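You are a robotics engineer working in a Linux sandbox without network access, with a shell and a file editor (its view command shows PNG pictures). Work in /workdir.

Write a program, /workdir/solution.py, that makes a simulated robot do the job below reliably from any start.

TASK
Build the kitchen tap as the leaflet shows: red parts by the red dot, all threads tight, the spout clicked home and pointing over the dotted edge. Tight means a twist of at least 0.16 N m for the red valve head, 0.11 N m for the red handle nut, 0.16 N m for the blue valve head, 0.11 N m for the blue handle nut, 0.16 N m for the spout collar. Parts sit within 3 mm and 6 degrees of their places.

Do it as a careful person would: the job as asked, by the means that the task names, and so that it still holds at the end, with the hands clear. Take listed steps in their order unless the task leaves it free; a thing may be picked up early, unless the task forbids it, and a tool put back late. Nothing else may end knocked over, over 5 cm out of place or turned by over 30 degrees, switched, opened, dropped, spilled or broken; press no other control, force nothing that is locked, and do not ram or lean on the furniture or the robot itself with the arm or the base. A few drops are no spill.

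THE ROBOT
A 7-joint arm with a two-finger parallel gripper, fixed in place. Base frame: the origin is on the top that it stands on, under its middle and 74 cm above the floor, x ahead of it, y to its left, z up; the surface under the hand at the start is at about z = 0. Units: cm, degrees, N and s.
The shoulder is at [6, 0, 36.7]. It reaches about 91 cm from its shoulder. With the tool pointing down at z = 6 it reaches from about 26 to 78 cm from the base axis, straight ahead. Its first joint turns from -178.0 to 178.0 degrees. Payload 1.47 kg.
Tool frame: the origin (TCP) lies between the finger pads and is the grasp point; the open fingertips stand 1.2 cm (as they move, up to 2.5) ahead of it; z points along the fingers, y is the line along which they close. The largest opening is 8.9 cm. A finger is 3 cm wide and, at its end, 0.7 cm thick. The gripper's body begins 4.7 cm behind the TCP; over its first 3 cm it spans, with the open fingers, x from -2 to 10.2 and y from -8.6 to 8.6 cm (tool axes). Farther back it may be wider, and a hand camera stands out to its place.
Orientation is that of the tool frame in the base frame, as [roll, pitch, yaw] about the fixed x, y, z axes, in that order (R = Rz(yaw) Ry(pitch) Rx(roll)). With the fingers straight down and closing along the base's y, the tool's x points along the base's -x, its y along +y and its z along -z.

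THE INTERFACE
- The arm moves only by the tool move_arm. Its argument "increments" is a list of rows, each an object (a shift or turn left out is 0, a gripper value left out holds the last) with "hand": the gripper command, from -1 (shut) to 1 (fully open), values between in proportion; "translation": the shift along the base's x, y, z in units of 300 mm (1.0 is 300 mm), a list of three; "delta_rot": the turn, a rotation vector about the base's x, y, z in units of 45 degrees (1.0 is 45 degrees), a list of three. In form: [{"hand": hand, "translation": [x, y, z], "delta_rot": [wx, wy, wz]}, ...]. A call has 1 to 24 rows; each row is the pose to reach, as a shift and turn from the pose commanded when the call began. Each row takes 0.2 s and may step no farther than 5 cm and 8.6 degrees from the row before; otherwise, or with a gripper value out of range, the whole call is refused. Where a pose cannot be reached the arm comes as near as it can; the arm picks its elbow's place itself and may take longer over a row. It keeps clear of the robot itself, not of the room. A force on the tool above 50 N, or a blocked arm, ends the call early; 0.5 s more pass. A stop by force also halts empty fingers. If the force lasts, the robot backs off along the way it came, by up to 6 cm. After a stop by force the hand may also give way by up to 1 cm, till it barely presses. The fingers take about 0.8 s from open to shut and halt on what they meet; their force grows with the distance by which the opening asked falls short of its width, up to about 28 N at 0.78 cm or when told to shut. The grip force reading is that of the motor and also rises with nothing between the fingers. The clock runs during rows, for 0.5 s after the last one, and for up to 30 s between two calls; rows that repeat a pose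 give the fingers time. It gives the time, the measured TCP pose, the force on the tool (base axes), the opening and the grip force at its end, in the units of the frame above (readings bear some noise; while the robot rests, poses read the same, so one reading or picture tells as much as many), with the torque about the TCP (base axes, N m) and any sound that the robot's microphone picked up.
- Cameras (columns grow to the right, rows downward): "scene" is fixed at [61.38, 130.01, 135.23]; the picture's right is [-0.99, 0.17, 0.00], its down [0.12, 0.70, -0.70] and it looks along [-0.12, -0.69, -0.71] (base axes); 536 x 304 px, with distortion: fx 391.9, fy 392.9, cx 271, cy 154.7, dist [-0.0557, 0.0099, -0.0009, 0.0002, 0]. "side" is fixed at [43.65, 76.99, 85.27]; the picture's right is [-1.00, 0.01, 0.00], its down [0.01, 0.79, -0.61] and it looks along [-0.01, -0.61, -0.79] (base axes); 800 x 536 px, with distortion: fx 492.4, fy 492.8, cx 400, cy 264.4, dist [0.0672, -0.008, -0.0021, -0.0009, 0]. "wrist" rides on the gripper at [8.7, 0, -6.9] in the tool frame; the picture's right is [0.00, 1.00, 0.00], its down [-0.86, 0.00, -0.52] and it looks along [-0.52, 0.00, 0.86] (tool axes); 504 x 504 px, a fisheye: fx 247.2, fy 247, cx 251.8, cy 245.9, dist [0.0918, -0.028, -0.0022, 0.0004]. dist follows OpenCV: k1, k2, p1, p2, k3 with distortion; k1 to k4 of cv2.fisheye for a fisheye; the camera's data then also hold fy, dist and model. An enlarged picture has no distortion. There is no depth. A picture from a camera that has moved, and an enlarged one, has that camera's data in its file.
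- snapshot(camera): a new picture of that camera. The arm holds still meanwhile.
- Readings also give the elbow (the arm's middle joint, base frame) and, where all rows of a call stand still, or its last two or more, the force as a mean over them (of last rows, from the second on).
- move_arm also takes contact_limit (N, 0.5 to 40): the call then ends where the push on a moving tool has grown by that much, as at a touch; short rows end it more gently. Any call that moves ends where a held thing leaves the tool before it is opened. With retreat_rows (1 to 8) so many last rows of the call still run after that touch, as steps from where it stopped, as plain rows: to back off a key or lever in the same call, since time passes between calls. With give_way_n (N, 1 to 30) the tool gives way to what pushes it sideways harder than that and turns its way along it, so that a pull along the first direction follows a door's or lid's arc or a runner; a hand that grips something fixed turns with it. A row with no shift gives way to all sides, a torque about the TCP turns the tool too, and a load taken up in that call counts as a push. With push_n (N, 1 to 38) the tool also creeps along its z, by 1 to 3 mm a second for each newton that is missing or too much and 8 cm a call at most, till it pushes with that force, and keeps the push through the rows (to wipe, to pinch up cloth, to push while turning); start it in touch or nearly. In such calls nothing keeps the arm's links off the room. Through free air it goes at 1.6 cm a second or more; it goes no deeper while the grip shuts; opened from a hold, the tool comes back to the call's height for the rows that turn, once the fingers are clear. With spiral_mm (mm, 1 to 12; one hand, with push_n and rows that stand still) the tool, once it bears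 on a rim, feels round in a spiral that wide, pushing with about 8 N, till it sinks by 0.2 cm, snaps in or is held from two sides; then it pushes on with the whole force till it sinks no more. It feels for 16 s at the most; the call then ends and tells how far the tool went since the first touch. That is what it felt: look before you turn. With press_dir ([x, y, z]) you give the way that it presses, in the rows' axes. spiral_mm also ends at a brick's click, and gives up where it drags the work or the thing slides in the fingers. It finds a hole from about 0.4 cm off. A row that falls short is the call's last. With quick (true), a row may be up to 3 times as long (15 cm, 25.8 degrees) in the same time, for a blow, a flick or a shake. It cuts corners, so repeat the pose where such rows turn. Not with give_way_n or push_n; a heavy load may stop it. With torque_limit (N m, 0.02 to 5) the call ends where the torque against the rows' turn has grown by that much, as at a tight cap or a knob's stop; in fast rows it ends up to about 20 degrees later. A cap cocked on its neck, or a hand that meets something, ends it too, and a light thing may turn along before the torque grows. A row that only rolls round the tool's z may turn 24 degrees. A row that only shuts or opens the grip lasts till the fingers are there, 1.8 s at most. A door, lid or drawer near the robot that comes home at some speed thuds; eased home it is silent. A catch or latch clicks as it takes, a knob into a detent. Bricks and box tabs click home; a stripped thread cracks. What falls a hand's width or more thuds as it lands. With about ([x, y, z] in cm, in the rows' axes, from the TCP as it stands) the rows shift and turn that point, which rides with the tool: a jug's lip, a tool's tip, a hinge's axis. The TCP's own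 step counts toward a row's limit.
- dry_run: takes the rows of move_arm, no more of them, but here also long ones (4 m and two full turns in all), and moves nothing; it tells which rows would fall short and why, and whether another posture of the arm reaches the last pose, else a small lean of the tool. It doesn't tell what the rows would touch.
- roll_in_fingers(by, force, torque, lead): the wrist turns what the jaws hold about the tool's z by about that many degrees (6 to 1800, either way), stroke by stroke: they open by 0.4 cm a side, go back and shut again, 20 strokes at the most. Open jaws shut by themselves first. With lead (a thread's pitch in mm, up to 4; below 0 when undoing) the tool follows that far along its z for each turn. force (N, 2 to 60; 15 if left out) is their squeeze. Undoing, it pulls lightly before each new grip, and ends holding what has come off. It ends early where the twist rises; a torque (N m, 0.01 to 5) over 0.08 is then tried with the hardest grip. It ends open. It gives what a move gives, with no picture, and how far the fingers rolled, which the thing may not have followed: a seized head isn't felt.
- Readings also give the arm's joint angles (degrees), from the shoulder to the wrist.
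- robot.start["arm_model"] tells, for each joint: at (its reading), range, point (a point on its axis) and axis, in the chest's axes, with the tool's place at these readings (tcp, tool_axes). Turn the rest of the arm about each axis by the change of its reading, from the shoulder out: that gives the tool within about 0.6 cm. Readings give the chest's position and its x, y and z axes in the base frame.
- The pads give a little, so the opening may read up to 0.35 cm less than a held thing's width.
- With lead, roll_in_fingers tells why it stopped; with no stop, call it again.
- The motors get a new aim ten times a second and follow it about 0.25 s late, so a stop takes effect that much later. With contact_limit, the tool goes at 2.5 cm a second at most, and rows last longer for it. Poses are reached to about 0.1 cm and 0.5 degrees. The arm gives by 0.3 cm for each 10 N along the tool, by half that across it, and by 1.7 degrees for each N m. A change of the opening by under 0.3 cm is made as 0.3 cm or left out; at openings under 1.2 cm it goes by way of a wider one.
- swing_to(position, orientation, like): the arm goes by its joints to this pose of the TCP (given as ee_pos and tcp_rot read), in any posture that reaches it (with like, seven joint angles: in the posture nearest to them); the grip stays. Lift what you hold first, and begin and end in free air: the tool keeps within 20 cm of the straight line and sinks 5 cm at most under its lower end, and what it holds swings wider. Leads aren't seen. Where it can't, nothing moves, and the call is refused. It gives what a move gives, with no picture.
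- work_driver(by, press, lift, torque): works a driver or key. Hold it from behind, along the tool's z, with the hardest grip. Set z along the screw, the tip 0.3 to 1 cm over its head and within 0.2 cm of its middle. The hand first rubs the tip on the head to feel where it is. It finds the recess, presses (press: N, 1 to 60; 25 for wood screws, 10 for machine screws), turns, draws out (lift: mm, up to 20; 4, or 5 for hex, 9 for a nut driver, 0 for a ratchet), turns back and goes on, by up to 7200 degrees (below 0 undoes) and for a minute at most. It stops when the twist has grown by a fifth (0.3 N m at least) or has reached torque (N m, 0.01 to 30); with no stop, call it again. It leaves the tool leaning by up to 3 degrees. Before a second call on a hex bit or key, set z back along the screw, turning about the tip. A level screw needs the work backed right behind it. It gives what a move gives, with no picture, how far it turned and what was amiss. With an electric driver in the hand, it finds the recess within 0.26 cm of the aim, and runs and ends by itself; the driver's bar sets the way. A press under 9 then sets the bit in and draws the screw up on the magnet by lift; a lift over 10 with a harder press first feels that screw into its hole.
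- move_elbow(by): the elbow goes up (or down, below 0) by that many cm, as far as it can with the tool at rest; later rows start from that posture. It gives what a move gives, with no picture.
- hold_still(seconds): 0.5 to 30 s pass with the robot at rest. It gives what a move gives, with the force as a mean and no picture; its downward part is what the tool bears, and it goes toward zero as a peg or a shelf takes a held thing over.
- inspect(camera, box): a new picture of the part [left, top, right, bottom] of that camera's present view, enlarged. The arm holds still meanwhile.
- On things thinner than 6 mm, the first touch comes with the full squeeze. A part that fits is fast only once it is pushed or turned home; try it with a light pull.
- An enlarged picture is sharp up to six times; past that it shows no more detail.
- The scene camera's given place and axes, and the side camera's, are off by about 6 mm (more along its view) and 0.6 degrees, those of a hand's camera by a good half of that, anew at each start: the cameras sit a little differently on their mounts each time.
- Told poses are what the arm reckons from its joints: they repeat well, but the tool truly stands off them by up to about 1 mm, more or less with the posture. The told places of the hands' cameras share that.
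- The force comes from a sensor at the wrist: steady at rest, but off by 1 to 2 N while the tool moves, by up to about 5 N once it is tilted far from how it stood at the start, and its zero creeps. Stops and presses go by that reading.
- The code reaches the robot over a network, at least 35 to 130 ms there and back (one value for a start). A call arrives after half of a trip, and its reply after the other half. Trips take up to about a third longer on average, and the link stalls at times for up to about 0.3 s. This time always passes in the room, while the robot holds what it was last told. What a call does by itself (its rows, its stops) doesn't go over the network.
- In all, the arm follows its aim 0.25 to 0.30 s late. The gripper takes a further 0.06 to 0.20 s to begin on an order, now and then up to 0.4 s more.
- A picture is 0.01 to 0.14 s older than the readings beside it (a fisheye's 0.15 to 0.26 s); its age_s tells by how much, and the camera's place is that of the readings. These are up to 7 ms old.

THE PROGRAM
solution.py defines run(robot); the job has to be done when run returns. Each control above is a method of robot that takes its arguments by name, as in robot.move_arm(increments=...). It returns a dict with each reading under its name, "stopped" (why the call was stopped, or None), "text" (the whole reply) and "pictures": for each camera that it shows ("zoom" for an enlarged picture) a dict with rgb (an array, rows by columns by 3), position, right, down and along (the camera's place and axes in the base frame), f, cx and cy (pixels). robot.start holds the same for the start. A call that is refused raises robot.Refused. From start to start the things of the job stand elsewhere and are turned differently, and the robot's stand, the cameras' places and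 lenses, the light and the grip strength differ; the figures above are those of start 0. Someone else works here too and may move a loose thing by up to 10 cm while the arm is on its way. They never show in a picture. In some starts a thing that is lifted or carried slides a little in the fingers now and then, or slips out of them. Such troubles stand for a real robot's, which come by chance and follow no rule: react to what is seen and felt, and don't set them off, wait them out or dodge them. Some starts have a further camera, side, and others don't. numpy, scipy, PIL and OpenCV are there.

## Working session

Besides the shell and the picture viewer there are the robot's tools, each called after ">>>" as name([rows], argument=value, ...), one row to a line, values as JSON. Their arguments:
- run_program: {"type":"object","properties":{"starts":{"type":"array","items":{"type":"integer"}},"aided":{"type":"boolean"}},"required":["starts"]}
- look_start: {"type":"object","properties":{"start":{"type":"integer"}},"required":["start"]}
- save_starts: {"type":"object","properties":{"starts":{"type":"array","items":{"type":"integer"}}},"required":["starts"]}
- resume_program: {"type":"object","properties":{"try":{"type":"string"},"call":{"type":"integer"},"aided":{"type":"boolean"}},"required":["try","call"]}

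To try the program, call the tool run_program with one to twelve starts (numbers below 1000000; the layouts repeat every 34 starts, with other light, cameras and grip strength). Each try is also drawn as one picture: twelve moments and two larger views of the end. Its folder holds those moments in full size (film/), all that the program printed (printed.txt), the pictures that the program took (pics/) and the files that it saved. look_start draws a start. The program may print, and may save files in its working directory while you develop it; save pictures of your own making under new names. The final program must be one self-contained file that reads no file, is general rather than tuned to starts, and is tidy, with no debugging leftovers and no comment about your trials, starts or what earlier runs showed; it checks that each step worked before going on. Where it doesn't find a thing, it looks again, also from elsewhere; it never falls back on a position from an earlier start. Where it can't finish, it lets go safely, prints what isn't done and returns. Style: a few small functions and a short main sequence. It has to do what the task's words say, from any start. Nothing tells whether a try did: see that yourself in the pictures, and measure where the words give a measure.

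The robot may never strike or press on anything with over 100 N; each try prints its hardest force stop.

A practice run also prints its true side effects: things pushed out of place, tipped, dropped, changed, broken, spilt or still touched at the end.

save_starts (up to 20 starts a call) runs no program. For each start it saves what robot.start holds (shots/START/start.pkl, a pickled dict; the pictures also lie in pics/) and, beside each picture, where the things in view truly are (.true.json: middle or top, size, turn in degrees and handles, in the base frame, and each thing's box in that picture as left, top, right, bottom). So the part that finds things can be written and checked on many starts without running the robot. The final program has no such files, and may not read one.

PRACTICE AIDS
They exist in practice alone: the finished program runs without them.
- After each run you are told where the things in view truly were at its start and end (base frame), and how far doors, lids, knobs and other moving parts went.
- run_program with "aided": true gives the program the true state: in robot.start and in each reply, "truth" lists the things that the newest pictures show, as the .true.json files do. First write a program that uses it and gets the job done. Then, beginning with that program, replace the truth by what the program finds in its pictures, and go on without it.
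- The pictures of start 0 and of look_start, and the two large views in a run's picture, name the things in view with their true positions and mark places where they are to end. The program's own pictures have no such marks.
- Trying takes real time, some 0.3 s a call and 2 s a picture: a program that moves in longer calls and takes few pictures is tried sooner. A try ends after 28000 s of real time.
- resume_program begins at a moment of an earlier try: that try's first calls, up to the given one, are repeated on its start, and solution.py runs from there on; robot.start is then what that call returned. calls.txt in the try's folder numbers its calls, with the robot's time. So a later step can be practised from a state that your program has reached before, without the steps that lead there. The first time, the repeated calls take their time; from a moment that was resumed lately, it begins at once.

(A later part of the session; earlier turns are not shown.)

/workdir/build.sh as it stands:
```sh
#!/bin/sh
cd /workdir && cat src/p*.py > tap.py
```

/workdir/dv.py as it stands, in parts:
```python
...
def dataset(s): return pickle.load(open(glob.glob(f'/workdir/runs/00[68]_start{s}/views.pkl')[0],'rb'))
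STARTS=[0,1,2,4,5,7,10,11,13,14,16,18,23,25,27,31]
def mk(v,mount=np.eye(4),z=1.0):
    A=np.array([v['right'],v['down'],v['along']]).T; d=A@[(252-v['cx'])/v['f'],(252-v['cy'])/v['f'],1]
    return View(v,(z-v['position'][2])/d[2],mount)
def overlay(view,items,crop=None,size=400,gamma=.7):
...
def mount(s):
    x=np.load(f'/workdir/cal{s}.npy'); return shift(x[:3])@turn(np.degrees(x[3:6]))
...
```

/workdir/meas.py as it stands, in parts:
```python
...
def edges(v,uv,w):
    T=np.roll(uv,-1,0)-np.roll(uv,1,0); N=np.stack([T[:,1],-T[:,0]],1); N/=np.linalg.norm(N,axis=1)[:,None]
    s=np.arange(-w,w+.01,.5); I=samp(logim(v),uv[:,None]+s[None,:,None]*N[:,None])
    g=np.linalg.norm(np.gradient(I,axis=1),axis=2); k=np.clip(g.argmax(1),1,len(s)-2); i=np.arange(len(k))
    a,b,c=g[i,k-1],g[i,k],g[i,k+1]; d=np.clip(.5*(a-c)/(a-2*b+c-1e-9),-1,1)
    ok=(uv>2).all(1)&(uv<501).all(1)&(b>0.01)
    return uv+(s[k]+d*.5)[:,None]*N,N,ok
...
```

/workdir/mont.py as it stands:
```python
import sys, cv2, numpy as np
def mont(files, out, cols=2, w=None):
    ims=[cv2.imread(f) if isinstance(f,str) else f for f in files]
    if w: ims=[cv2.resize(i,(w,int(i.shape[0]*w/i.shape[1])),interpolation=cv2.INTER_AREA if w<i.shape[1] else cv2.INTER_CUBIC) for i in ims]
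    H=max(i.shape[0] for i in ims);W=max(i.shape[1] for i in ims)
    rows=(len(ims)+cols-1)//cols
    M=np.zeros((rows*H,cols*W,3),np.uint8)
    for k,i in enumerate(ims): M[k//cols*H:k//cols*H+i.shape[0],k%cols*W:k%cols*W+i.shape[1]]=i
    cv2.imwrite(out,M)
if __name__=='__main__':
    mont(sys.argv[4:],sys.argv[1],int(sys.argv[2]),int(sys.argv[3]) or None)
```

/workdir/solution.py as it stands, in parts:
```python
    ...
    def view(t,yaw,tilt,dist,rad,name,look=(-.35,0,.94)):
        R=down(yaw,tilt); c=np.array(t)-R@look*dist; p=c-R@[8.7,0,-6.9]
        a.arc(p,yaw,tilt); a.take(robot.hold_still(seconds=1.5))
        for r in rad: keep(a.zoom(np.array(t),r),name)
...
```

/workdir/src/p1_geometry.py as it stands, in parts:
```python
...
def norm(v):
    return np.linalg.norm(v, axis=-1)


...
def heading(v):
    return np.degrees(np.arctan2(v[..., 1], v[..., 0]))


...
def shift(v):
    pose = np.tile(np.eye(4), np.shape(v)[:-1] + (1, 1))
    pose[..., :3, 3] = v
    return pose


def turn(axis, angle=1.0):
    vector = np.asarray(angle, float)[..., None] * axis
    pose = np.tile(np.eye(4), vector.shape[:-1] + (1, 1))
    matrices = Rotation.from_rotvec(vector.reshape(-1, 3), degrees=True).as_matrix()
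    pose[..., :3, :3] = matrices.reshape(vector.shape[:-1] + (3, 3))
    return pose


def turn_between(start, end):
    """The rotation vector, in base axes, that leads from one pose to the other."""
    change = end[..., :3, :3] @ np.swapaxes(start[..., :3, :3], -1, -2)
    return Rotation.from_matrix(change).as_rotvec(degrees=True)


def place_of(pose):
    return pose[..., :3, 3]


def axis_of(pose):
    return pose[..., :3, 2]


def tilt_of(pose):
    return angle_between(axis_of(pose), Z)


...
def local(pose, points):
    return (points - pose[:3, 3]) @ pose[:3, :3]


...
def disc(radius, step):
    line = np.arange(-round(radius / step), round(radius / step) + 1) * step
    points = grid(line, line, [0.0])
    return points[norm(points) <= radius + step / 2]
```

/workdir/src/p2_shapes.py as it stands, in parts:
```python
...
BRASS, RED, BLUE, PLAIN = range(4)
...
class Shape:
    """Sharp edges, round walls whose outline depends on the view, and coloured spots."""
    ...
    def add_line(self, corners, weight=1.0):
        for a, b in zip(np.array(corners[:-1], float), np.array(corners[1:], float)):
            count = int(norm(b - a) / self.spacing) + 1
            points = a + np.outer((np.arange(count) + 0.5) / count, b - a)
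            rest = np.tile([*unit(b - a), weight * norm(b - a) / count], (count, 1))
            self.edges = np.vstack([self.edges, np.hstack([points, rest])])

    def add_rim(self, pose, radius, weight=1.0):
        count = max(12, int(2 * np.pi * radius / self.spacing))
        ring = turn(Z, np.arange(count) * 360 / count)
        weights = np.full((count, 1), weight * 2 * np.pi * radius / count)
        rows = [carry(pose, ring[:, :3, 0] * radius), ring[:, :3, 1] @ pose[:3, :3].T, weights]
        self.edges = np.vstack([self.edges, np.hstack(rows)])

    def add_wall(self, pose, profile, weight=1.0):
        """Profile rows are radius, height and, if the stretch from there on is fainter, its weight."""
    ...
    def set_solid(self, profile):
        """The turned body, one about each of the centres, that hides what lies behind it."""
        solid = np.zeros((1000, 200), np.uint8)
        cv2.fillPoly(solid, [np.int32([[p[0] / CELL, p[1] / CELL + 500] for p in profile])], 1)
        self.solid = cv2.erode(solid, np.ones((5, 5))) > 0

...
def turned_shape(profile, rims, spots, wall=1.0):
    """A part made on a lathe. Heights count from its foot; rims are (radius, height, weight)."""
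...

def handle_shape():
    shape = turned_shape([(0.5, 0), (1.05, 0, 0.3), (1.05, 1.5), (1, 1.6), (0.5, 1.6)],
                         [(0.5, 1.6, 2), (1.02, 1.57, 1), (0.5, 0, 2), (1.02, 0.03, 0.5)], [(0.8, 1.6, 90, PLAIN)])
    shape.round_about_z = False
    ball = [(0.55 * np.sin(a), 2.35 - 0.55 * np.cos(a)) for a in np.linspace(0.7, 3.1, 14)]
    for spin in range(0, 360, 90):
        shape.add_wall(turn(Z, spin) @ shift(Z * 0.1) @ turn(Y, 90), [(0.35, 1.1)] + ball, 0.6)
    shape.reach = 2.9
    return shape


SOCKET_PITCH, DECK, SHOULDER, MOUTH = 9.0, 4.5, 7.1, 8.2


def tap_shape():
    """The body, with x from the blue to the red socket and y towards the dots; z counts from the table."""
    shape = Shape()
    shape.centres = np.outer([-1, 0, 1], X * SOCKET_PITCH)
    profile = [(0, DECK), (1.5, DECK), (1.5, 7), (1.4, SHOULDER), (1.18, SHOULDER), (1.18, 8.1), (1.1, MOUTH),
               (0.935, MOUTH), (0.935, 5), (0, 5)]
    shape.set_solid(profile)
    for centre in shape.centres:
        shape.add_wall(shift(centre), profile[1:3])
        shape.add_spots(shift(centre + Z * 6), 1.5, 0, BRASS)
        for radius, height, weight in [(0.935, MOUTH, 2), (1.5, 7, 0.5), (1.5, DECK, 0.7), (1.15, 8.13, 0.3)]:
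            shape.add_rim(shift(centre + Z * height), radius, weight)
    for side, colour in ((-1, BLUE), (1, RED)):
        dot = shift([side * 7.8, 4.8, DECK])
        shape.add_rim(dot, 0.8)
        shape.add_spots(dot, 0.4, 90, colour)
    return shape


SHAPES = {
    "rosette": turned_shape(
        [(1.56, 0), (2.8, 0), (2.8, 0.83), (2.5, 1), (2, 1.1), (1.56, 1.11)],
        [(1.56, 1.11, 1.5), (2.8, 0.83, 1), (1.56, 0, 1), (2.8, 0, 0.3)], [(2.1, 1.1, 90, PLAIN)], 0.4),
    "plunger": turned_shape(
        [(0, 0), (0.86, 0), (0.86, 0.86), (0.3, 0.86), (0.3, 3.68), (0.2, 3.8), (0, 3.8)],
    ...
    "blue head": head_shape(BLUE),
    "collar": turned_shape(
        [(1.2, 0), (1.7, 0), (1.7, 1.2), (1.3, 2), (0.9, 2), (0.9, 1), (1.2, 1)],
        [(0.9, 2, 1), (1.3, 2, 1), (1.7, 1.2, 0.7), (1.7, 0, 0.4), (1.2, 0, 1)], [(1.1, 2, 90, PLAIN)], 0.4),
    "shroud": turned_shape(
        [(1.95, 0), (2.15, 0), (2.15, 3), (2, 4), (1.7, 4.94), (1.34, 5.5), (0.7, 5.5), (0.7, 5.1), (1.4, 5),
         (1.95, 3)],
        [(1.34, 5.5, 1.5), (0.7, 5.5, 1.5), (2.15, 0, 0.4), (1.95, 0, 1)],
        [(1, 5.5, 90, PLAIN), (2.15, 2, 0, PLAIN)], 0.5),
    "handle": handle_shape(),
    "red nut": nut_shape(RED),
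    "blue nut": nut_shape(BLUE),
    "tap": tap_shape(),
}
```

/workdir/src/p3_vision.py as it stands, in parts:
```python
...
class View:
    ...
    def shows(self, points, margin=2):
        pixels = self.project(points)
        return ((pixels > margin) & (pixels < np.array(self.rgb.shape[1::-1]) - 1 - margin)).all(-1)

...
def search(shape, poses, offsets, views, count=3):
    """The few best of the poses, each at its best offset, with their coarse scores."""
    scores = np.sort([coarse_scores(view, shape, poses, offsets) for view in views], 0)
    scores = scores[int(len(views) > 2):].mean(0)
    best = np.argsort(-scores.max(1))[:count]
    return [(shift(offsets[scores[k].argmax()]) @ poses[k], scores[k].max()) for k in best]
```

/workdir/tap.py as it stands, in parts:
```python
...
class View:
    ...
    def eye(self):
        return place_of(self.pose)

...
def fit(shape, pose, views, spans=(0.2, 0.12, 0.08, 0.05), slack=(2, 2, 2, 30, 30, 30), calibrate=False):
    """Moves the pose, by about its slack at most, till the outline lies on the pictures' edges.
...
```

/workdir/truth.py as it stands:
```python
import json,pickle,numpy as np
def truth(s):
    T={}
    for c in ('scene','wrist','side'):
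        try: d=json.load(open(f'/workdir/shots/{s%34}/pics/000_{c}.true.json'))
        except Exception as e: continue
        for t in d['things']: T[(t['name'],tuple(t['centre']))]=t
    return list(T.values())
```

View /workdir/pics/m.png

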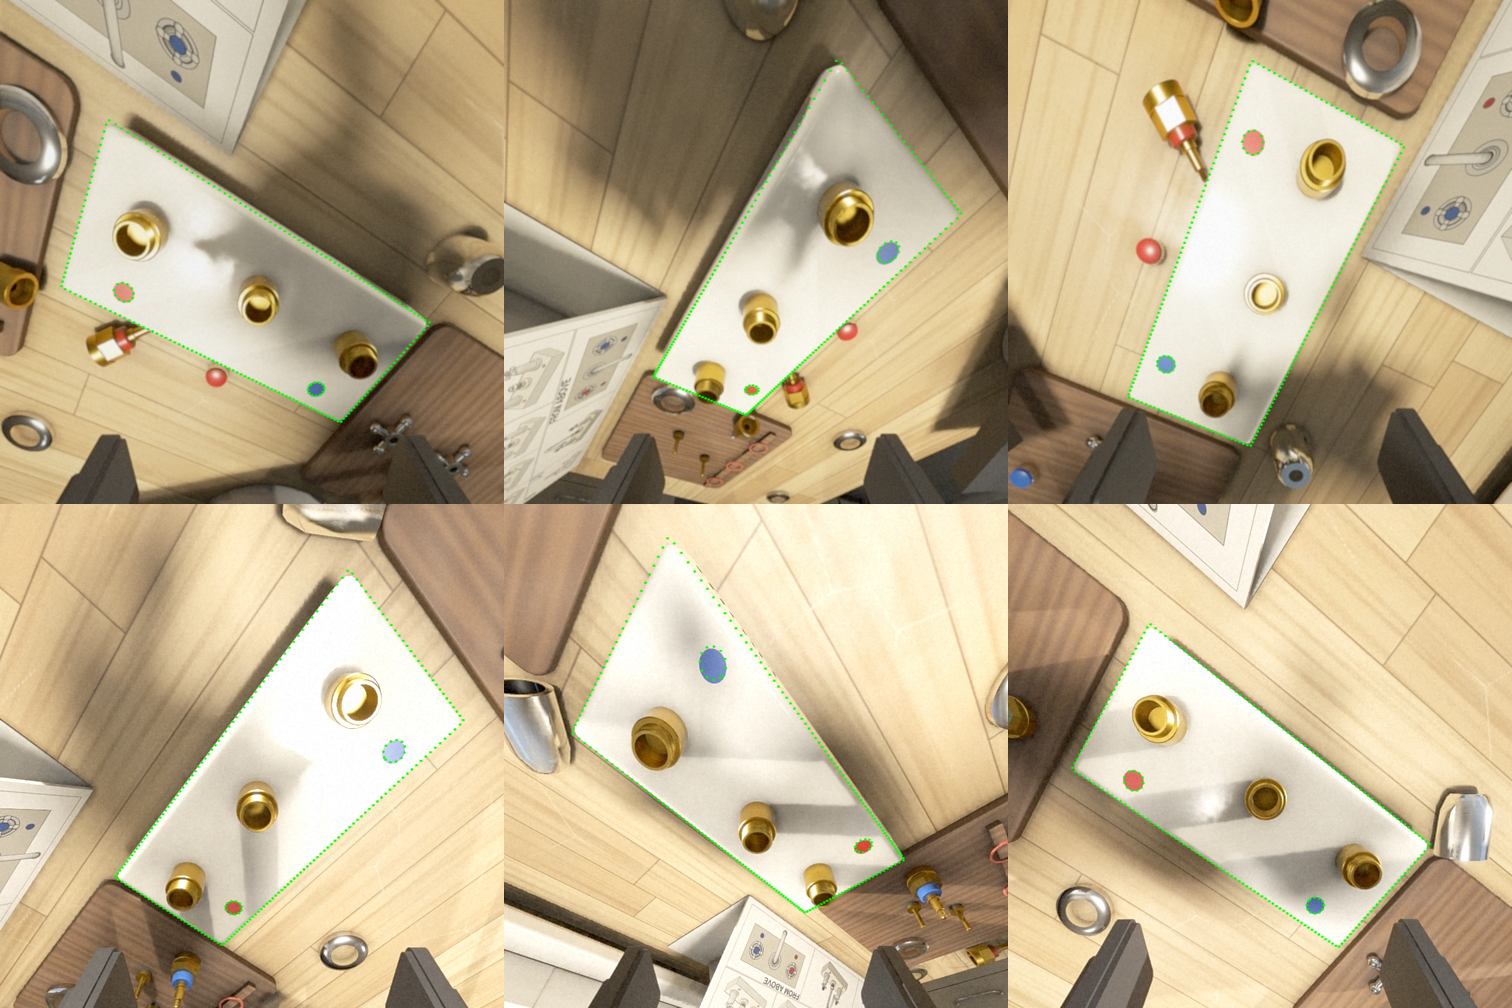

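View /workdir/pics/o.png

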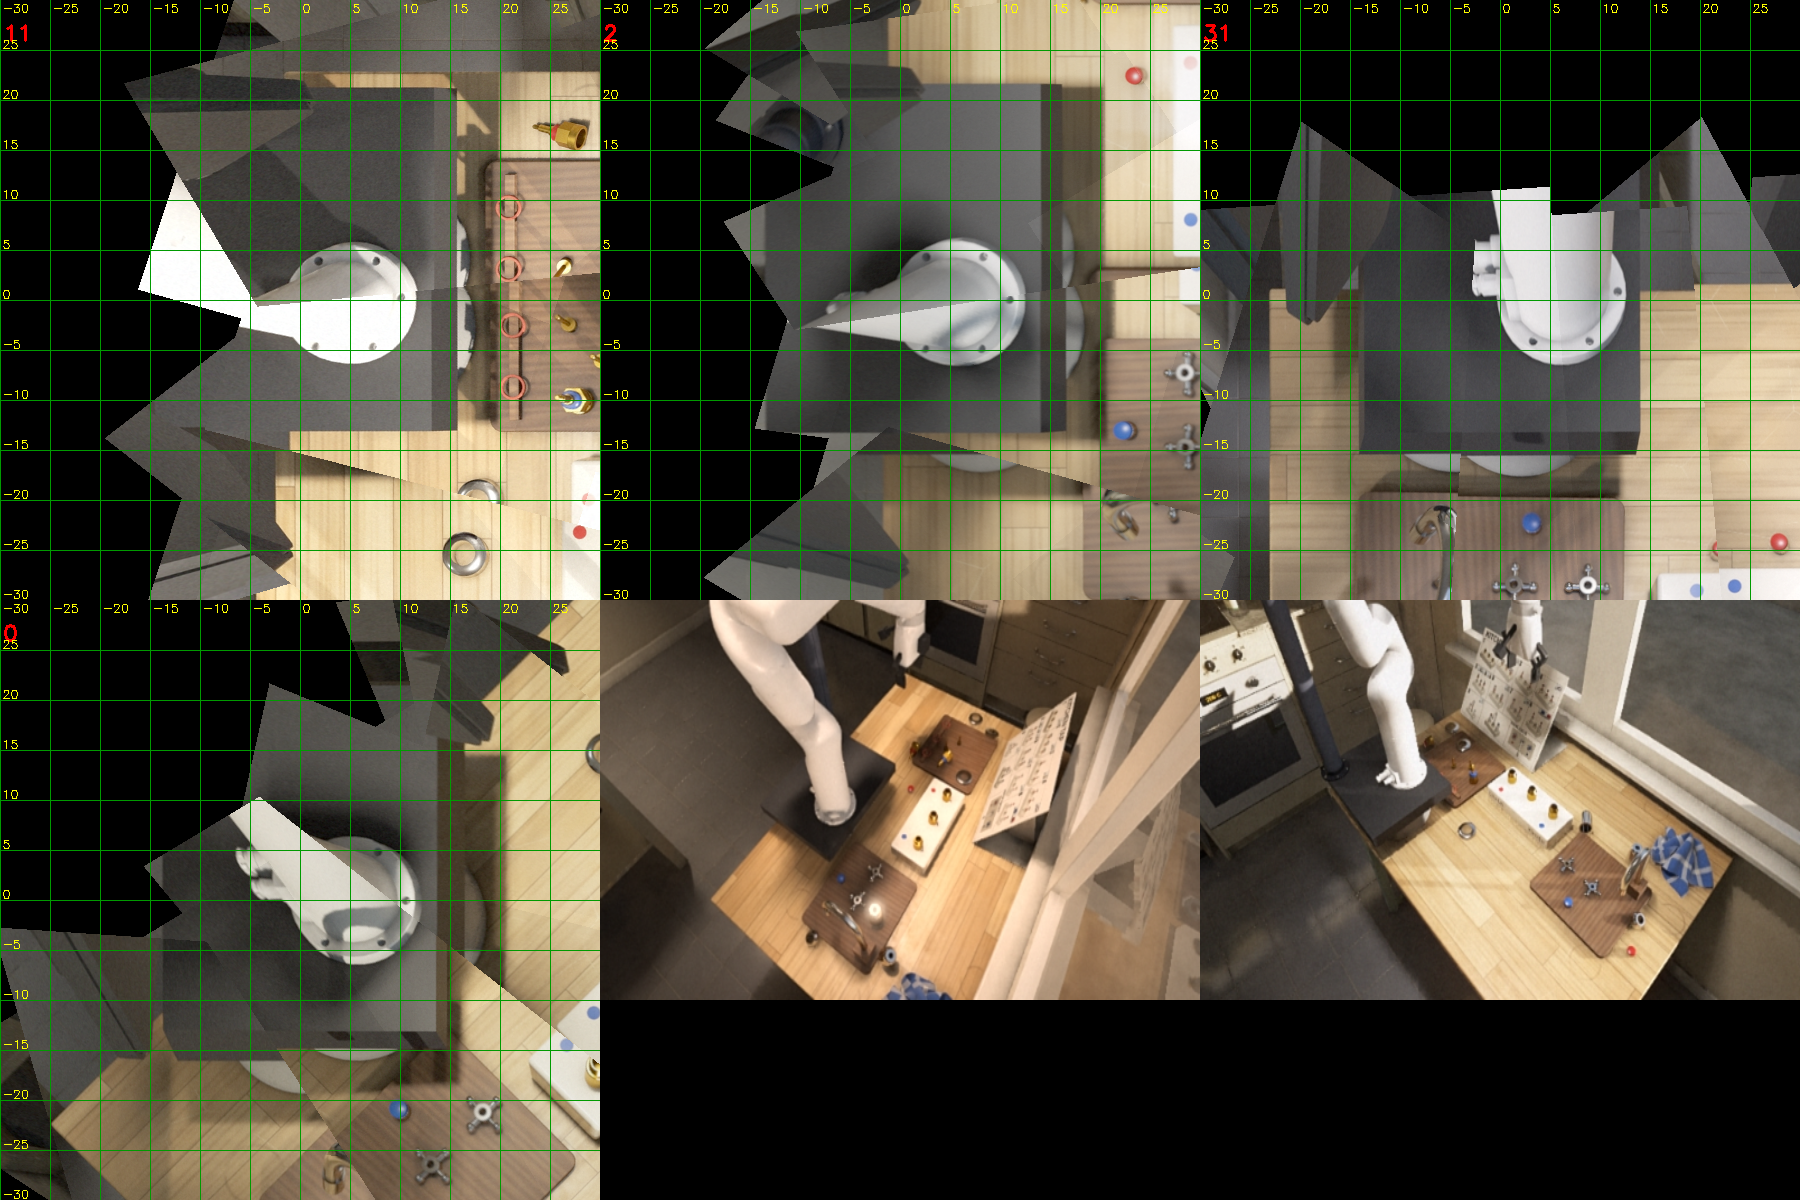

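```bash
cd /workdir
python3 - <<'E'
import re
p='/workdir/src/p2_shapes.py'; s=open(p).read()
a=s.index('def handle_shape'); b=s.index('SOCKET_PITCH, DECK')
s=s[:a]+'''def handle_shape():
    shape = turned_shape([(0.5, 0), (1.05, 0, 0.3), (1.05, 1.55), (1, 1.6), (0.5, 1.6)],
                         [(0.5, 1.6, 2), (1.04, 1.58, 1), (0.5, 0, 1), (1.02, 0.03, 0.3)], [(0.8, 1.6, 90, PLAIN)])
    shape.round_about_z = False
    ball = [(0.52 * np.sin(a), 2.3 - 0.52 * np.cos(a)) for a in np.linspace(0.7, 3.1, 14)]
    for spin in range(0, 360, 90):
        shape.add_wall(turn(Z, spin) @ shift(Z * 0.15) @ turn(Y, 90), [(0.33, 1.1)] + ball, 0.6)
    return shape


def spout_shape():
    """The spout's frame lies where its stem begins to bend, with x towards the outlet."""
    shape = Shape(0.25)
    shape.add_wall(np.eye(4), [(0.83, -9.5), (0.83, 0)])
    for bend in np.arange(3.75, 180, 7.5):
        shape.add_wall(shift(X * 5) @ turn(Y, bend) @ shift(X * -5), [(0.83, -0.33), (0.83, 0.33)])
    shape.add_wall(shift(X * 10), [(1.03, -2.13), (1.03, -0.44)])
    for height in (-2.13, -0.44):
        shape.add_rim(shift([10, 0, height]), 1.03, 0.4)
    return shape


'''+s[b:]
s=s.replace("dot = shift([side * 7.8, 4.8, DECK])\n        shape.add_rim(dot, 0.8)","dot = shift([side * 9.1, 5.08, DECK])\n        shape.add_rim(dot, 0.75)")
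a=s.index('    "collar"'); b=s.index('    "handle"')
s=s[:a]+'''    "collar": turned_shape(
        [(1.24, 0), (1.8, 0), (1.8, 1.14), (1.34, 1.88), (1, 1.88), (0.93, 1), (1.24, 1)],
        [(1, 1.88, 1.5), (1.34, 1.88, 1.5), (1.8, 1.14, 0.7), (1.8, 0, 0.5), (1.24, 0, 1), (0.95, 1, 0.5)],
        [(1.17, 1.88, 90, PLAIN), (1.8, 0.6, 0, PLAIN), (1.5, 0, -90, PLAIN)], 0.4),
    "shroud": turned_shape(
        [(1.85, 0), (2.14, 0), (2.04, 3), (1.98, 3.9), (1.87, 4.45), (1.7, 4.9), (1.34, 5.5), (0.7, 5.5), (0.7, 5),
         (1.2, 5), (1.7, 3)],
        [(1.34, 5.5, 1.5), (0.7, 5.5, 1.5), (2.14, 0, 0.5), (1.9, 0, 1)],
        [(1, 5.5, 90, PLAIN), (2.1, 2, 0, PLAIN)], 0.5),
    "spout": spout_shape(),
'''+s[b:]
open(p,'w').write(s)
E
./build.sh; cat > /tmp/t1.py <<'E'
from dv import *
for s in (4,):
    D=dataset(s); M=mount(s); O,U=D['O'],D['U']
    vs=[mk(v,M,5) for v in D['views'] if v['name'] in('body','sock')]
    T,sc=fit(SHAPES['tap'],shift([*O,0])@turn(Z,heading(U)),vs,(.6,.4,.2,.1,.05),(2,2,.3,.1,.1,5)); print(place_of(T),heading(T[:3,0]),sc)
    for t in truth(s): print(t['name'],t['centre'],t['yaw'],t['tilt'],local(T,np.array(t['centre'])))
    vs=[mk(v,M,5) for v in D['views'] if v['name'] in('tile',)]
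    S,sc=fit(SHAPES['spout'],T@shift([-39.3,-1.5,14.68])@turn(Z,90),vs,(1,.6,.4,.2,.1),(2,2,.1,2,2,5)); print(place_of(S),local(T,place_of(S)),axis_of(S),heading(S[:3,0]),sc)
    P=T@shift([-36.5,14.5,2.14]); vs=[v for v in vs if v.shows(place_of(P),20)]
    (P,c),=search(SHAPES['collar'],P[None],disc(3,.1),vs,1)
    P,sc=fit(SHAPES['collar'],P,vs); print(place_of(P),tilt_of(P),c,sc)
E
./py /tmp/t1.py
```

```text
[32.16 20.01 -0.51] 88.22946772031659 0.3267081296708895
chrome rosette [16.2, 34.9, 1.3] -168.0 16 [14.39 16.41  1.84]
fibre gasket [17.0, 57.2, 2.2] -90.0 0 [36.71 16.3   2.69]
chrome rosette [7.0, 42.8, 0.6] 44.0 0 [22.   25.85  1.15]
fibre gasket [17.0, 49.7, 2.2] -90.0 0 [29.21 16.06  2.7 ]
chrome rosette [7.0, 65.8, 0.6] -179.0 0 [44.99 26.56  1.11]
fibre gasket [17.0, 42.2, 2.2] -90.0 0 [21.71 15.83  2.72]
valve plunger [22.9, 50.9, 3.1] -118.0 0 [30.59 10.2   3.58]
chrome shroud [36.9, -4.1, 4.0] -89.0 0 [-23.95  -5.5    4.54]
cross handle [25.0, -1.2, 2.0] -90.0 0 [-21.42   6.5    2.58]
valve plunger [25.0, 46.5, 3.1] -90.0 0 [26.26  7.97  3.58]
chrome shroud [37.4, -12.1, 4.0] -120.0 0 [-31.93  -6.24   4.55]
cross handle [25.0, -10.2, 2.0] -90.0 0 [-30.41   6.22   2.59]
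red valve head [32.7, 55.6, 2.3] -132.0 106 [35.59  0.55  2.74]
red handle nut [23.4, -26.3, 0.8] -46.0 180 [-46.56   7.32   1.43]
blue valve head [25.0, 40.5, 4.5] -90.0 0 [20.27  7.78  4.99]
blue handle nut [17.3, -8.2, 2.0] -90.0 0 [-28.65  13.98   2.62]
[ 32.03 -19.15  14.18] [-39.11  -1.13  14.77] [-0.02 -0.02  1.  ] 179.57663134095446 0.2767217573384581
[ 17.93 -16.17   1.56] 2.2075415265595058 0.6140055 0.3057130899987879
```

```bash
cd /workdir && python3 - <<'E'
p='/workdir/src/p2_shapes.py'; s=open(p).read()
a=s.index('def tap_shape'); b=s.index('SHAPES = {')
s=s[:a]+'''def rectangle(half_x, half_y, corner=0.0):
    """A rectangle without its rounded corners."""
    shape = Shape(0.3)
    for side in (-1, 1):
        shape.add_line([(corner - half_x, side * half_y, 0), (half_x - corner, side * half_y, 0)])
        shape.add_line([(side * half_x, corner - half_y, 0), (side * half_x, half_y - corner, 0)])
    return shape


def tap_shape(with_sockets):
    """The body, with x from the blue to the red socket and y towards the dots; z counts from the table."""
    shape = Shape() if with_sockets else rectangle(13.5, 6, 0.8)
    shape.edges[:, :3] += [0, 1.14, DECK - 0.12]
    shape.centres = np.outer([-1, 0, 1], X * SOCKET_PITCH)
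    profile = [(0, DECK), (1.5, DECK), (1.5, 7), (1.4, SHOULDER), (1.18, SHOULDER), (1.18, 8.1), (1.1, MOUTH),
               (0.935, MOUTH), (0.935, 5), (0, 5)]
    shape.set_solid(profile)
    for centre in shape.centres if with_sockets else ():
        shape.add_wall(shift(centre), profile[1:3])
        for radius, height, weight in [(0.935, MOUTH, 2), (1.5, 7, 0.5), (1.5, DECK, 0.7)]:
            shape.add_rim(shift(centre + Z * height), radius, weight)
    for side, colour in ((-1, BLUE), (1, RED)):
        shape.add_rim(shift(DOT * [side, 1, 1]), 0.75, 1 if with_sockets else 3)
    return shape


'''+s[b:]
s=s.replace('''    "tap": tap_shape(),''','''    "deck": tap_shape(False),
    "sockets": tap_shape(True),''').replace("7.1, 8.2\n","7.1, 8.2\nDOT = np.array([9.1, 5.08, DECK])\n")
open(p,'w').write(s)
E
cat > src/p4_finding.py <<'E'


# ---------------------------------------------------------------- finding things

MAP_CELL, MAP_SIZE = 0.25, 800
MAP_CORNER = np.array([-100.0, -100.0])


def top_view(view, image, height):
    """The picture as a map of the level at this height, and which cells of the map it shows."""
    corner = local(view.pose, np.array([*MAP_CORNER, height]))
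    lens = np.array([[view.f, 0, view.centre[0]], [0, view.f, view.centre[1]], [0, 0, 1]])
    matrix = lens @ np.column_stack([view.pose[0, :3] * MAP_CELL, view.pose[1, :3] * MAP_CELL, corner])
    image, shown = (cv2.warpPerspective(source, matrix, (MAP_SIZE, MAP_SIZE), flags=cv2.WARP_INVERSE_MAP | 1)
                    for source in (image, np.ones(image.shape[:2], np.float32)))
    cells = np.arange(MAP_SIZE)
    ahead = matrix[2, 0] * cells + matrix[2, 1] * cells[:, None] + matrix[2, 2] > 0
    return image, (shown > 0.99) & ahead


def blur(image, width):
    return cv2.GaussianBlur(image, (0, 0), width)


def peaks(values, apart, count, least=0.0):
    """The places of a map's highest peaks."""
    size = 2 * int(apart / MAP_CELL) + 1
    rows, columns = np.nonzero((values == cv2.dilate(values, np.ones((size, size)))) & (values > least))
    best = np.argsort(-values[rows, columns])[:count]
    return np.column_stack([MAP_CORNER + MAP_CELL * np.column_stack([columns[best], rows[best]]), np.zeros(len(best))])


def tap_in(view):
    """The body's pose by its red and its blue dot, and how well it fits."""
    logs, shown = top_view(view, view.logs(), DECK)
    warm, yellow = logs[..., 0] - logs[..., 1], logs[..., 1] - logs[..., 2]
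    inside = cv2.erode(np.uint8(shown), np.ones((13, 13)))
    reds, blues = (peaks((blur(tint, 1.5) - blur(tint, 5)) * inside, 2, 15, 0.01) for tint in (warm - 0.5 * yellow, -warm - yellow))
    results = [(None, 0)]
    for red, blue in itertools.product(reds, blues):
        if abs(norm(red - blue) - 2 * DOT[0]) < 1.2:
            pose = shift((red + blue) / 2) @ turn(Z, heading(red - blue)) @ shift(-Y * DOT[1])
            results.append(fit(SHAPES["deck"], pose, [view], (0.8, 0.4, 0.2), (1, 1, 0.3, 0.01, 0.01, 5)))
    return max(results, key=lambda result: result[1])
E
./build.sh; cat > /tmp/t1.py <<'E'
from dv import *
out={}
for s in STARTS:
    D=dataset(s); O,U=D['O'],D['U']; t0=time.time()
    rs=[tap_in(mk(v,z=4.5)) for v in D['views'] if v['name']=='tile']
    print(s,[(round(sc,2),round(norm(place_of(T)[:2]-O),1)) for T,sc in rs if T is not None and sc>.1],round(time.time()-t0,1))
    T=max(rs,key=lambda r:r[1])[0]; T[2,3]=0
    vb=[mk(v,z=5) for v in D['views'] if v['name']=='body']; vs=[mk(v,z=7) for v in D['views'] if v['name']=='sock']
    sl=(2,2,.01,.01,.01,5)
    T,sc=fit(SHAPES['deck'],T,vb+vs,(1,.7,.4,.2,.15),sl,True); M1=np.linalg.inv(vb[0].told)@vb[0].pose
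    T,sc2=fit(SHAPES['sockets'],T,vb+vs,(.2,.15,.1,.06,.04),sl,True); M=np.linalg.inv(vb[0].told)@vb[0].pose
    res=[]
    for v in vs:
        P,_=fit(SHAPES['sockets'],T,[v],(.06,.04),(1,1,.001,.001,.001,.001)); res.append(norm(place_of(P)-place_of(T)))
    print('   ',round(sc,2),round(sc2,2),place_of(M1),turn_between(np.eye(4),M1),place_of(M),turn_between(np.eye(4),M),np.array(res)*10)
    out[s]=(T,M)
pickle.dump(out,open('taps.pkl','wb'))
for s in (0,11,14): print(place_of(mount(s)),turn_between(np.eye(4),mount(s)))
E
./py /tmp/t1.py
```

```text
0 [(0.16, np.float64(32.8)), (0.15, np.float64(46.7)), (0.15, np.float64(16.0)), (0.15, np.float64(50.3)), (0.16, np.float64(28.0)), (0.49, np.float64(0.3)), (0.16, np.float64(19.3)), (0.24, np.float64(20.5)), (0.13, np.float64(36.8)), (0.23, np.float64(37.8)), (0.21, np.float64(20.4)), (0.16, np.float64(20.3)), (0.17, np.float64(15.8)), (0.17, np.float64(63.8)), (0.18, np.float64(2.6)), (0.24, np.float64(17.7)), (0.12, np.float64(21.4)), (0.18, np.float64(33.8)), (0.16, np.float64(69.9)), (0.36, np.float64(0.2)), (0.18, np.float64(40.3)), (0.12, np.float64(45.7)), (0.15, np.float64(34.5))] 11.4
    0.51 0.57 [-0.27  0.14 -0.41] [ 0.2  -0.07  0.06] [-0.27  0.09 -0.33] [ 0.12 -0.07 -0.09] [0.12 0.02 0.03 0.04 0.08 0.16 0.02 0.03 0.05 0.06 0.05 0.21]
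1 [(0.4, np.float64(2.7)), (0.15, np.float64(17.0)), (0.12, np.float64(49.8)), (0.16, np.float64(34.3)), (0.25, np.float64(19.8)), (0.31, np.float64(14.6)), (0.14, np.float64(23.1)), (0.33, np.float64(37.7)), (0.16, np.float64(33.0)), (0.15, np.float64(43.2)), (0.18, np.float64(20.8)), (0.15, np.float64(34.2)), (0.16, np.float64(18.2)), (0.17, np.float64(20.2)), (0.16, np.float64(31.9)), (0.17, np.float64(45.2)), (0.47, np.float64(0.3)), (0.26, np.float64(10.6)), (0.18, np.float64(21.0)), (0.13, np.float64(49.7)), (0.14, np.float64(43.4)), (0.17, np.float64(15.3))] 15.6
    0.52 0.59 [-0.13  0.06 -0.54] [ 0.32 -0.23 -0.11] [-0.16 -0.01 -0.45] [ 0.22 -0.19  0.07] [0.1  0.19 0.05 0.36 0.05 0.13 0.05 0.04 0.09 0.18 0.09 0.01]
2 [(0.38, np.float64(0.5)), (0.15, np.float64(21.2)), (0.15, np.float64(49.1)), (0.11, np.float64(33.5)), (0.17, np.float64(6.9)), (0.18, np.float64(20.7)), (0.14, np.float64(23.8)), (0.36, np.float64(47.5)), (0.39, np.float64(46.8)), (0.16, np.float64(29.6)), (0.17, np.float64(20.1)), (0.2, np.float64(25.9)), (0.16, np.float64(12.9)), (0.16, np.float64(12.9)), (0.17, np.float64(19.3)), (0.14, np.float64(34.4)), (0.15, np.float64(33.0)), (0.42, np.float64(0.6)), (0.27, np.float64(24.7)), (0.21, np.float64(21.7)), (0.12, np.float64(47.9)), (0.14, np.float64(20.0))] 15.7
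    0.52 0.56 [-0.17  0.3   0.13] [-0.    0.12 -0.04] [-0.17  0.27  0.26] [ 0.01 -0.03  0.45] [0.04 0.26 0.14 0.11 0.02 0.27 0.02 0.08 0.05 0.13 0.02 0.18]
4 [(0.46, np.float64(0.8)), (0.13, np.float64(19.1)), (0.13, np.float64(47.7)), (0.13, np.float64(45.9)), (0.25, np.float64(18.9)), (0.17, np.float64(6.0)), (0.16, np.float64(24.3)), (0.19, np.float64(37.9)), (0.27, np.float64(54.1)), (0.19, np.float64(41.4)), (0.22, np.float64(20.0)), (0.21, np.float64(17.3)), (0.15, np.float64(19.0)), (0.17, np.float64(35.3)), (0.16, np.float64(43.1)), (0.18, np.float64(45.7)), (0.64, np.float64(1.6)), (0.17, np.float64(17.3)), (0.27, np.float64(17.9)), (0.15, np.float64(50.5)), (0.15, np.float64(54.7)), (0.23, np.float64(6.4))] 22.2
    0.14 0.08 [-0.34 -2.18  0.54] [-4.36  0.76  0.39] [-0.35 -1.84  0.52] [-3.55  0.62  0.34] [0.19 0.47 0.09 0.27 0.12 0.42 0.14 0.56 0.28 0.25 0.17 0.06]
5 [(0.52, np.float64(3.6)), (0.14, np.float64(36.6)), (0.19, np.float64(34.9)), (0.66, np.float64(3.5)), (0.21, np.float64(16.6)), (0.14, np.float64(27.2)), (0.12, np.float64(38.5)), (0.17, np.float64(38.8)), (0.19, np.float64(17.9)), (0.14, np.float64(31.8)), (0.37, np.float64(3.6)), (0.14, np.float64(23.7)), (0.38, np.float64(36.4)), (0.16, np.float64(36.2)), (0.19, np.float64(65.1)), (0.67, np.float64(3.7)), (0.28, np.float64(6.2)), (0.23, np.float64(20.6)), (0.15, np.float64(45.8)), (0.2, np.float64(34.6)), (0.2, np.float64(15.3))] 18.4
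    0.53 0.61 [-0.11 -0.28  0.1 ] [0.31 0.11 0.43] [-0.15 -0.35  0.15] [0.16 0.24 0.29] [0.05 0.13 0.07 0.32 0.21 0.1  0.08 0.06 0.1  0.1  0.07 0.17]
7 [(0.15, np.float64(42.6)), (0.13, np.float64(50.0)), (0.48, np.float64(0.3)), (0.15, np.float64(33.6)), (0.19, np.float64(39.5)), (0.56, np.float64(0.2)), (0.16, np.float64(23.5)), (0.58, np.float64(0.2)), (0.23, np.float64(20.3)), (0.17, np.float64(32.3)), (0.18, np.float64(20.0)), (0.21, np.float64(8.5)), (0.15, np.float64(23.1)), (0.18, np.float64(36.9)), (0.28, np.float64(19.2)), (0.16, np.float64(8.6)), (0.11, np.float64(11.3)), (0.23, np.float64(43.0)), (0.16, np.float64(35.5)), (0.12, np.float64(12.6)), (0.17, np.float64(28.2)), (0.13, np.float64(51.5)), (0.17, np.float64(38.8))] 10.4
    0.54 0.63 [-0.3  -0.15 -0.48] [-0.14  0.25 -0.15] [-0.33 -0.2  -0.36] [-0.22  0.33 -0.18] [0.04 0.1  0.1  0.11 0.06 0.05 0.07 0.05 0.14 0.19 0.1  0.08]
10 [(0.21, np.float64(14.7)), (0.12, np.float64(24.3)), (0.11, np.float64(26.3)), (0.2, np.float64(33.1)), (0.78, np.float64(0.4)), (0.18, np.float64(14.7)), (0.14, np.float64(22.9)), (0.16, np.float64(27.2)), (0.14, np.float64(35.3)), (0.24, np.float64(19.6)), (0.16, np.float64(19.5)), (0.14, np.float64(13.8)), (0.14, np.float64(27.0)), (0.15, np.float64(35.3)), (0.14, np.float64(40.3)), (0.12, np.float64(7.0)), (0.15, np.float64(49.2)), (0.25, np.float64(21.4)), (0.2, np.float64(22.6)), (0.25, np.float64(42.0)), (0.11, np.float64(45.0)), (0.61, np.float64(0.6))] 18.0
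    0.53 0.61 [ 0.1  -0.08  0.12] [-0.24 -0.3   0.13] [ 0.09 -0.12  0.25] [-0.26 -0.27  0.09] [0.12 0.11 0.08 0.23 0.04 0.08 0.04 0.05 0.04 0.07 0.13 0.08]
11 [(0.68, np.float64(0.2)), (0.16, np.float64(43.4)), (0.16, np.float64(70.4)), (0.16, np.float64(28.9)), (0.19, np.float64(20.4)), (0.2, np.float64(20.7)), (0.18, np.float64(18.1)), (0.15, np.float64(47.0)), (0.15, np.float64(35.2)), (0.13, np.float64(7.8)), (0.29, np.float64(47.9)), (0.12, np.float64(27.1)), (0.19, np.float64(18.6)), (0.15, np.float64(45.4)), (0.16, np.float64(62.7)), (0.16, np.float64(22.3)), (0.3, np.float64(45.6)), (0.29, np.float64(20.8)), (0.16, np.float64(33.1)), (0.2, np.float64(89.4)), (0.21, np.float64(20.8)), (0.13, np.float64(45.5))] 20.1
    0.53 0.56 [-0.28 -0.1  -0.13] [ 0.31  0.35 -0.71] [-0.19 -0.15 -0.05] [ 0.2  -0.1   0.12] [0.06 0.05 0.09 0.05 0.02 0.09 0.15 0.04 0.17 0.09 0.1  0.06]
13 [(0.14, np.float64(34.1)), (0.13, np.float64(32.7)), (0.35, np.float64(1.1)), (0.18, np.float64(17.4)), (0.14, np.float64(35.4)), (0.18, np.float64(33.5)), (0.14, np.float64(19.5)), (0.12, np.float64(42.7)), (0.23, np.float64(19.8)), (0.25, np.float64(20.1)), (0.15, np.float64(33.7)), (0.16, np.float64(23.4)), (0.19, np.float64(37.1)), (0.74, np.float64(1.0)), (0.13, np.float64(9.1)), (0.14, np.float64(23.5)), (0.2, np.float64(48.1)), (0.2, np.float64(44.3)), (0.5, np.float64(0.8)), (0.15, np.float64(16.1)), (0.13, np.float64(13.9)), (0.17, np.float64(25.3)), (0.13, np.float64(32.9))] 20.6
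    0.59 0.61 [-0.2   0.1  -0.36] [ 0.16 -0.69  0.07] [-0.2   0.06 -0.27] [ 0.11 -0.66  0.16] [0.01 0.05 0.04 0.14 0.19 0.05 0.07 0.08 0.13 0.06 0.03 0.06]
14 [(0.45, np.float64(0.7)), (0.16, np.float64(41.9)), (0.28, np.float64(36.0)), (0.28, np.float64(19.3)), (0.2, np.float64(16.5)), (0.14, np.float64(34.4)), (0.14, np.float64(35.6)), (0.18, np.float64(31.4)), (0.3, np.float64(43.3)), (0.17, np.float64(35.4)), (0.17, np.float64(14.0)), (0.2, np.float64(2.4)), (0.3, np.float64(38.0)), (0.16, np.float64(54.3)), (0.18, np.float64(50.6)), (0.36, np.float64(67.1)), (0.58, np.float64(0.7)), (0.23, np.float64(17.6)), (0.23, np.float64(20.1)), (0.14, np.float64(36.9)), (0.13, np.float64(25.3)), (0.23, np.float64(20.0))] 14.3
    0.54 0.61 [ 0.03  0.35 -0.11] [ 0.01  0.19 -0.63] [ 0.03  0.35 -0.05] [ 0.02 -0.16  0.52] [0.12 0.16 0.17 0.1  0.25 0.19 0.12 0.08 0.07 0.04 0.06 0.06]
16 [(0.7, np.float64(0.4)), (0.19, np.float64(39.9)), (0.11, np.float64(43.4)), (0.19, np.float64(34.2)), (0.19, np.float64(50.2)), (0.16, np.float64(13.6)), (0.21, np.float64(9.5)), (0.17, np.float64(40.1)), (0.2, np.float64(42.6)), (0.15, np.float64(28.0)), (0.27, np.float64(50.6)), (0.14, np.float64(23.3)), (0.19, np.float64(18.0)), (0.2, np.float64(36.9)), (0.16, np.float64(64.4)), (0.24, np.float64(20.9)), (0.11, np.float64(22.3)), (0.68, np.float64(0.2)), (0.17, np.float64(33.2)), (0.13, np.float64(80.2)), (0.19, np.float64(6.5)), (0.11, np.float64(6.0))] 11.7
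    0.53 0.55 [ 0.   -0.03 -0.17] [-0.09  0.45 -1.29] [ 0.1  -0.1  -0.09] [-0.26 -0.08 -0.36] [0.13 0.12 0.07 0.1  0.13 0.09 0.13 0.03 0.09 0.15 0.04 0.12]
18 [(0.21, np.float64(20.0)), (0.13, np.float64(18.8)), (0.17, np.float64(26.7)), (0.19, np.float64(54.8)), (0.8, np.float64(0.4)), (0.18, np.float64(5.0)), (0.14, np.float64(23.8)), (0.17, np.float64(37.5)), (0.13, np.float64(43.2)), (0.27, np.float64(18.3)), (0.17, np.float64(17.8)), (0.2, np.float64(26.0)), (0.18, np.float64(24.8)), (0.16, np.float64(45.3)), (0.2, np.float64(37.5)), (0.14, np.float64(19.1)), (0.15, np.float64(16.7)), (0.22, np.float64(44.6)), (0.23, np.float64(20.8)), (0.15, np.float64(28.3)), (0.14, np.float64(36.8)), (0.64, np.float64(0.6))] 11.2
    0.53 0.6 [ 0.45 -0.08  0.36] [0.1  0.09 0.03] [ 0.42 -0.13  0.52] [0.09 0.05 0.32] [0.03 0.19 0.27 0.14 0.16 0.3  0.21 0.05 0.06 0.06 0.07 0.17]
23 [(0.17, np.float64(46.5)), (0.17, np.float64(47.7)), (0.59, np.float64(0.8)), (0.13, np.float64(34.0)), (0.22, np.float64(39.3)), (0.67, np.float64(0.1)), (0.16, np.float64(21.9)), (0.51, np.float64(0.2)), (0.22, np.float64(24.3)), (0.15, np.float64(33.0)), (0.24, np.float64(21.0)), (0.27, np.float64(6.0)), (0.2, np.float64(21.2)), (0.19, np.float64(19.1)), (0.3, np.float64(20.2)), (0.16, np.float64(12.2)), (0.2, np.float64(18.3)), (0.16, np.float64(36.2)), (0.18, np.float64(47.5)), (0.13, np.float64(14.3)), (0.16, np.float64(17.2)), (0.15, np.float64(37.9)), (0.22, np.float64(50.4))] 15.8
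    0.49 0.6 [ 0.03 -0.01 -0.1 ] [-0.09  0.42 -0.23] [ 0.02 -0.09 -0.03] [-0.26  0.3   0.26] [0.12 0.16 0.15 0.02 0.07 0.18 0.11 0.04 0.04 0.22 0.06 0.05]
25 [(0.21, np.float64(15.4)), (0.26, np.float64(45.4)), (0.29, np.float64(49.1)), (0.14, np.float64(32.9)), (0.46, np.float64(2.3)), (0.19, np.float64(15.4)), (0.13, np.float64(29.4)), (0.13, np.float64(40.6)), (0.41, np.float64(46.3)), (0.18, np.float64(47.1)), (0.18, np.float64(19.3)), (0.26, np.float64(7.0)), (0.2, np.float64(16.2)), (0.18, np.float64(24.8)), (0.15, np.float64(49.2)), (0.15, np.float64(41.0)), (0.49, np.float64(0.1)), (0.11, np.float64(14.9)), (0.5, np.float64(0.2)), (0.22, np.float64(16.3)), (0.12, np.float64(33.4)), (0.13, np.float64(36.1)), (0.47, np.float64(0.4))] 18.6
    0.55 0.6 [ 0.27  0.07 -0.19] [ 0.27 -0.47 -0.06] [ 0.18 -0.01 -0.1 ] [ 0.14 -0.44  0.61] [0.16 0.14 0.13 0.1  0.1  0.13 0.12 0.12 0.03 0.09 0.08 0.07]
27 [(0.13, np.float64(39.4)), (0.16, np.float64(35.8)), (0.64, np.float64(0.5)), (0.18, np.float64(24.6)), (0.15, np.float64(39.4)), (0.17, np.float64(38.0)), (0.15, np.float64(23.6)), (0.28, np.float64(16.8)), (0.26, np.float64(20.2)), (0.14, np.float64(31.8)), (0.14, np.float64(44.1)), (0.19, np.float64(23.4)), (0.16, np.float64(29.9)), (0.66, np.float64(0.5)), (0.27, np.float64(10.2)), (0.21, np.float64(23.8)), (0.15, np.float64(32.0)), (0.21, np.float64(44.0)), (0.55, np.float64(0.5)), (0.19, np.float64(10.9)), (0.14, np.float64(21.5)), (0.15, np.float64(28.0)), (0.36, np.float64(28.4))] 12.5
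    0.6 0.62 [ 0.02  0.19 -0.84] [0.04 0.12 0.47] [-0.02  0.15 -0.73] [0.02 0.18 0.52] [0.02 0.05 0.08 0.15 0.1  0.04 0.12 0.03 0.02 0.02 0.04 0.17]
31 [(0.2, np.float64(14.8)), (0.15, np.float64(24.9)), (0.15, np.float64(45.4)), (0.17, np.float64(56.3)), (0.24, np.float64(19.7)), (0.16, np.float64(14.8)), (0.13, np.float64(24.1)), (0.11, np.float64(38.6)), (0.19, np.float64(31.1)), (0.16, np.float64(33.5)), (0.24, np.float64(20.2)), (0.12, np.float64(28.5)), (0.16, np.float64(5.7)), (0.15, np.float64(20.6)), (0.12, np.float64(37.0)), (0.32, np.float64(41.4)), (0.61, np.float64(0.5)), (0.2, np.float64(20.5)), (0.45, np.float64(0.5)), (0.17, np.float64(13.0)), (0.15, np.float64(41.9)), (0.12, np.float64(38.0)), (0.59, np.float64(0.3))] 20.5
    0.5 0.57 [ 0.1   0.36 -0.03] [-0.05  0.19  0.13] [0.1  0.32 0.07] [-0.12  0.12  0.36] [0.02 0.28 0.21 0.13 0.11 0.33 0.06 0.01 0.06 0.22 0.1  0.22]
[-0.26  0.07 -0.25] [ 0.14 -0.13  0.1 ]
[-0.18 -0.13 -0.1 ] [ 0.21 -0.17  0.34]
[ 0.03  0.37 -0.06] [ 0.05 -0.19  0.61]
```

```bash
cd /workdir && cat runs/006_start4/log.txt | tail -4; cat runs/006_start4/printed.txt; cat > /tmp/t1.py <<'E'
from dv import *
D=dataset(4)
T=max([tap_in(mk(v,z=4.5)) for v in D['views'] if v['name']=='tile'][14:18],key=lambda r:r[1])[0]; print(place_of(T),heading(T[:3,0]))
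mont([overlay(mk(v),[('deck',T),('sockets',T)]) for v in D['views'] if v['name']=='body'],'pics/m.png',4)
E
./py /tmp/t1.py
```

```text
0 [31.61 19.74 22.76] [ 59.6 -21.4 -22.4 154.4 -11.4  46.2   9.3] 31 32.9 57.00906229019165
-85 [33.49 18.6  20.71] [ 51.1 -13.3 -25.  151.7  12.9  44.9  64.6] 35 38.9 63.58131408691406
85 [34.63 16.16 20.06] [ 80.6 -24.9 -61.5 153.8 -10.2  41.9 -92.5] 39 48.0 75.86342072486877
0 [29.06 17.78 14.24] [ 56.9 -11.3 -21.4 164.8  -9.9  26.2   6.7] 43 54.2 84.6619303226471
[33.73 19.85  2.12] 90.13862170916991
```

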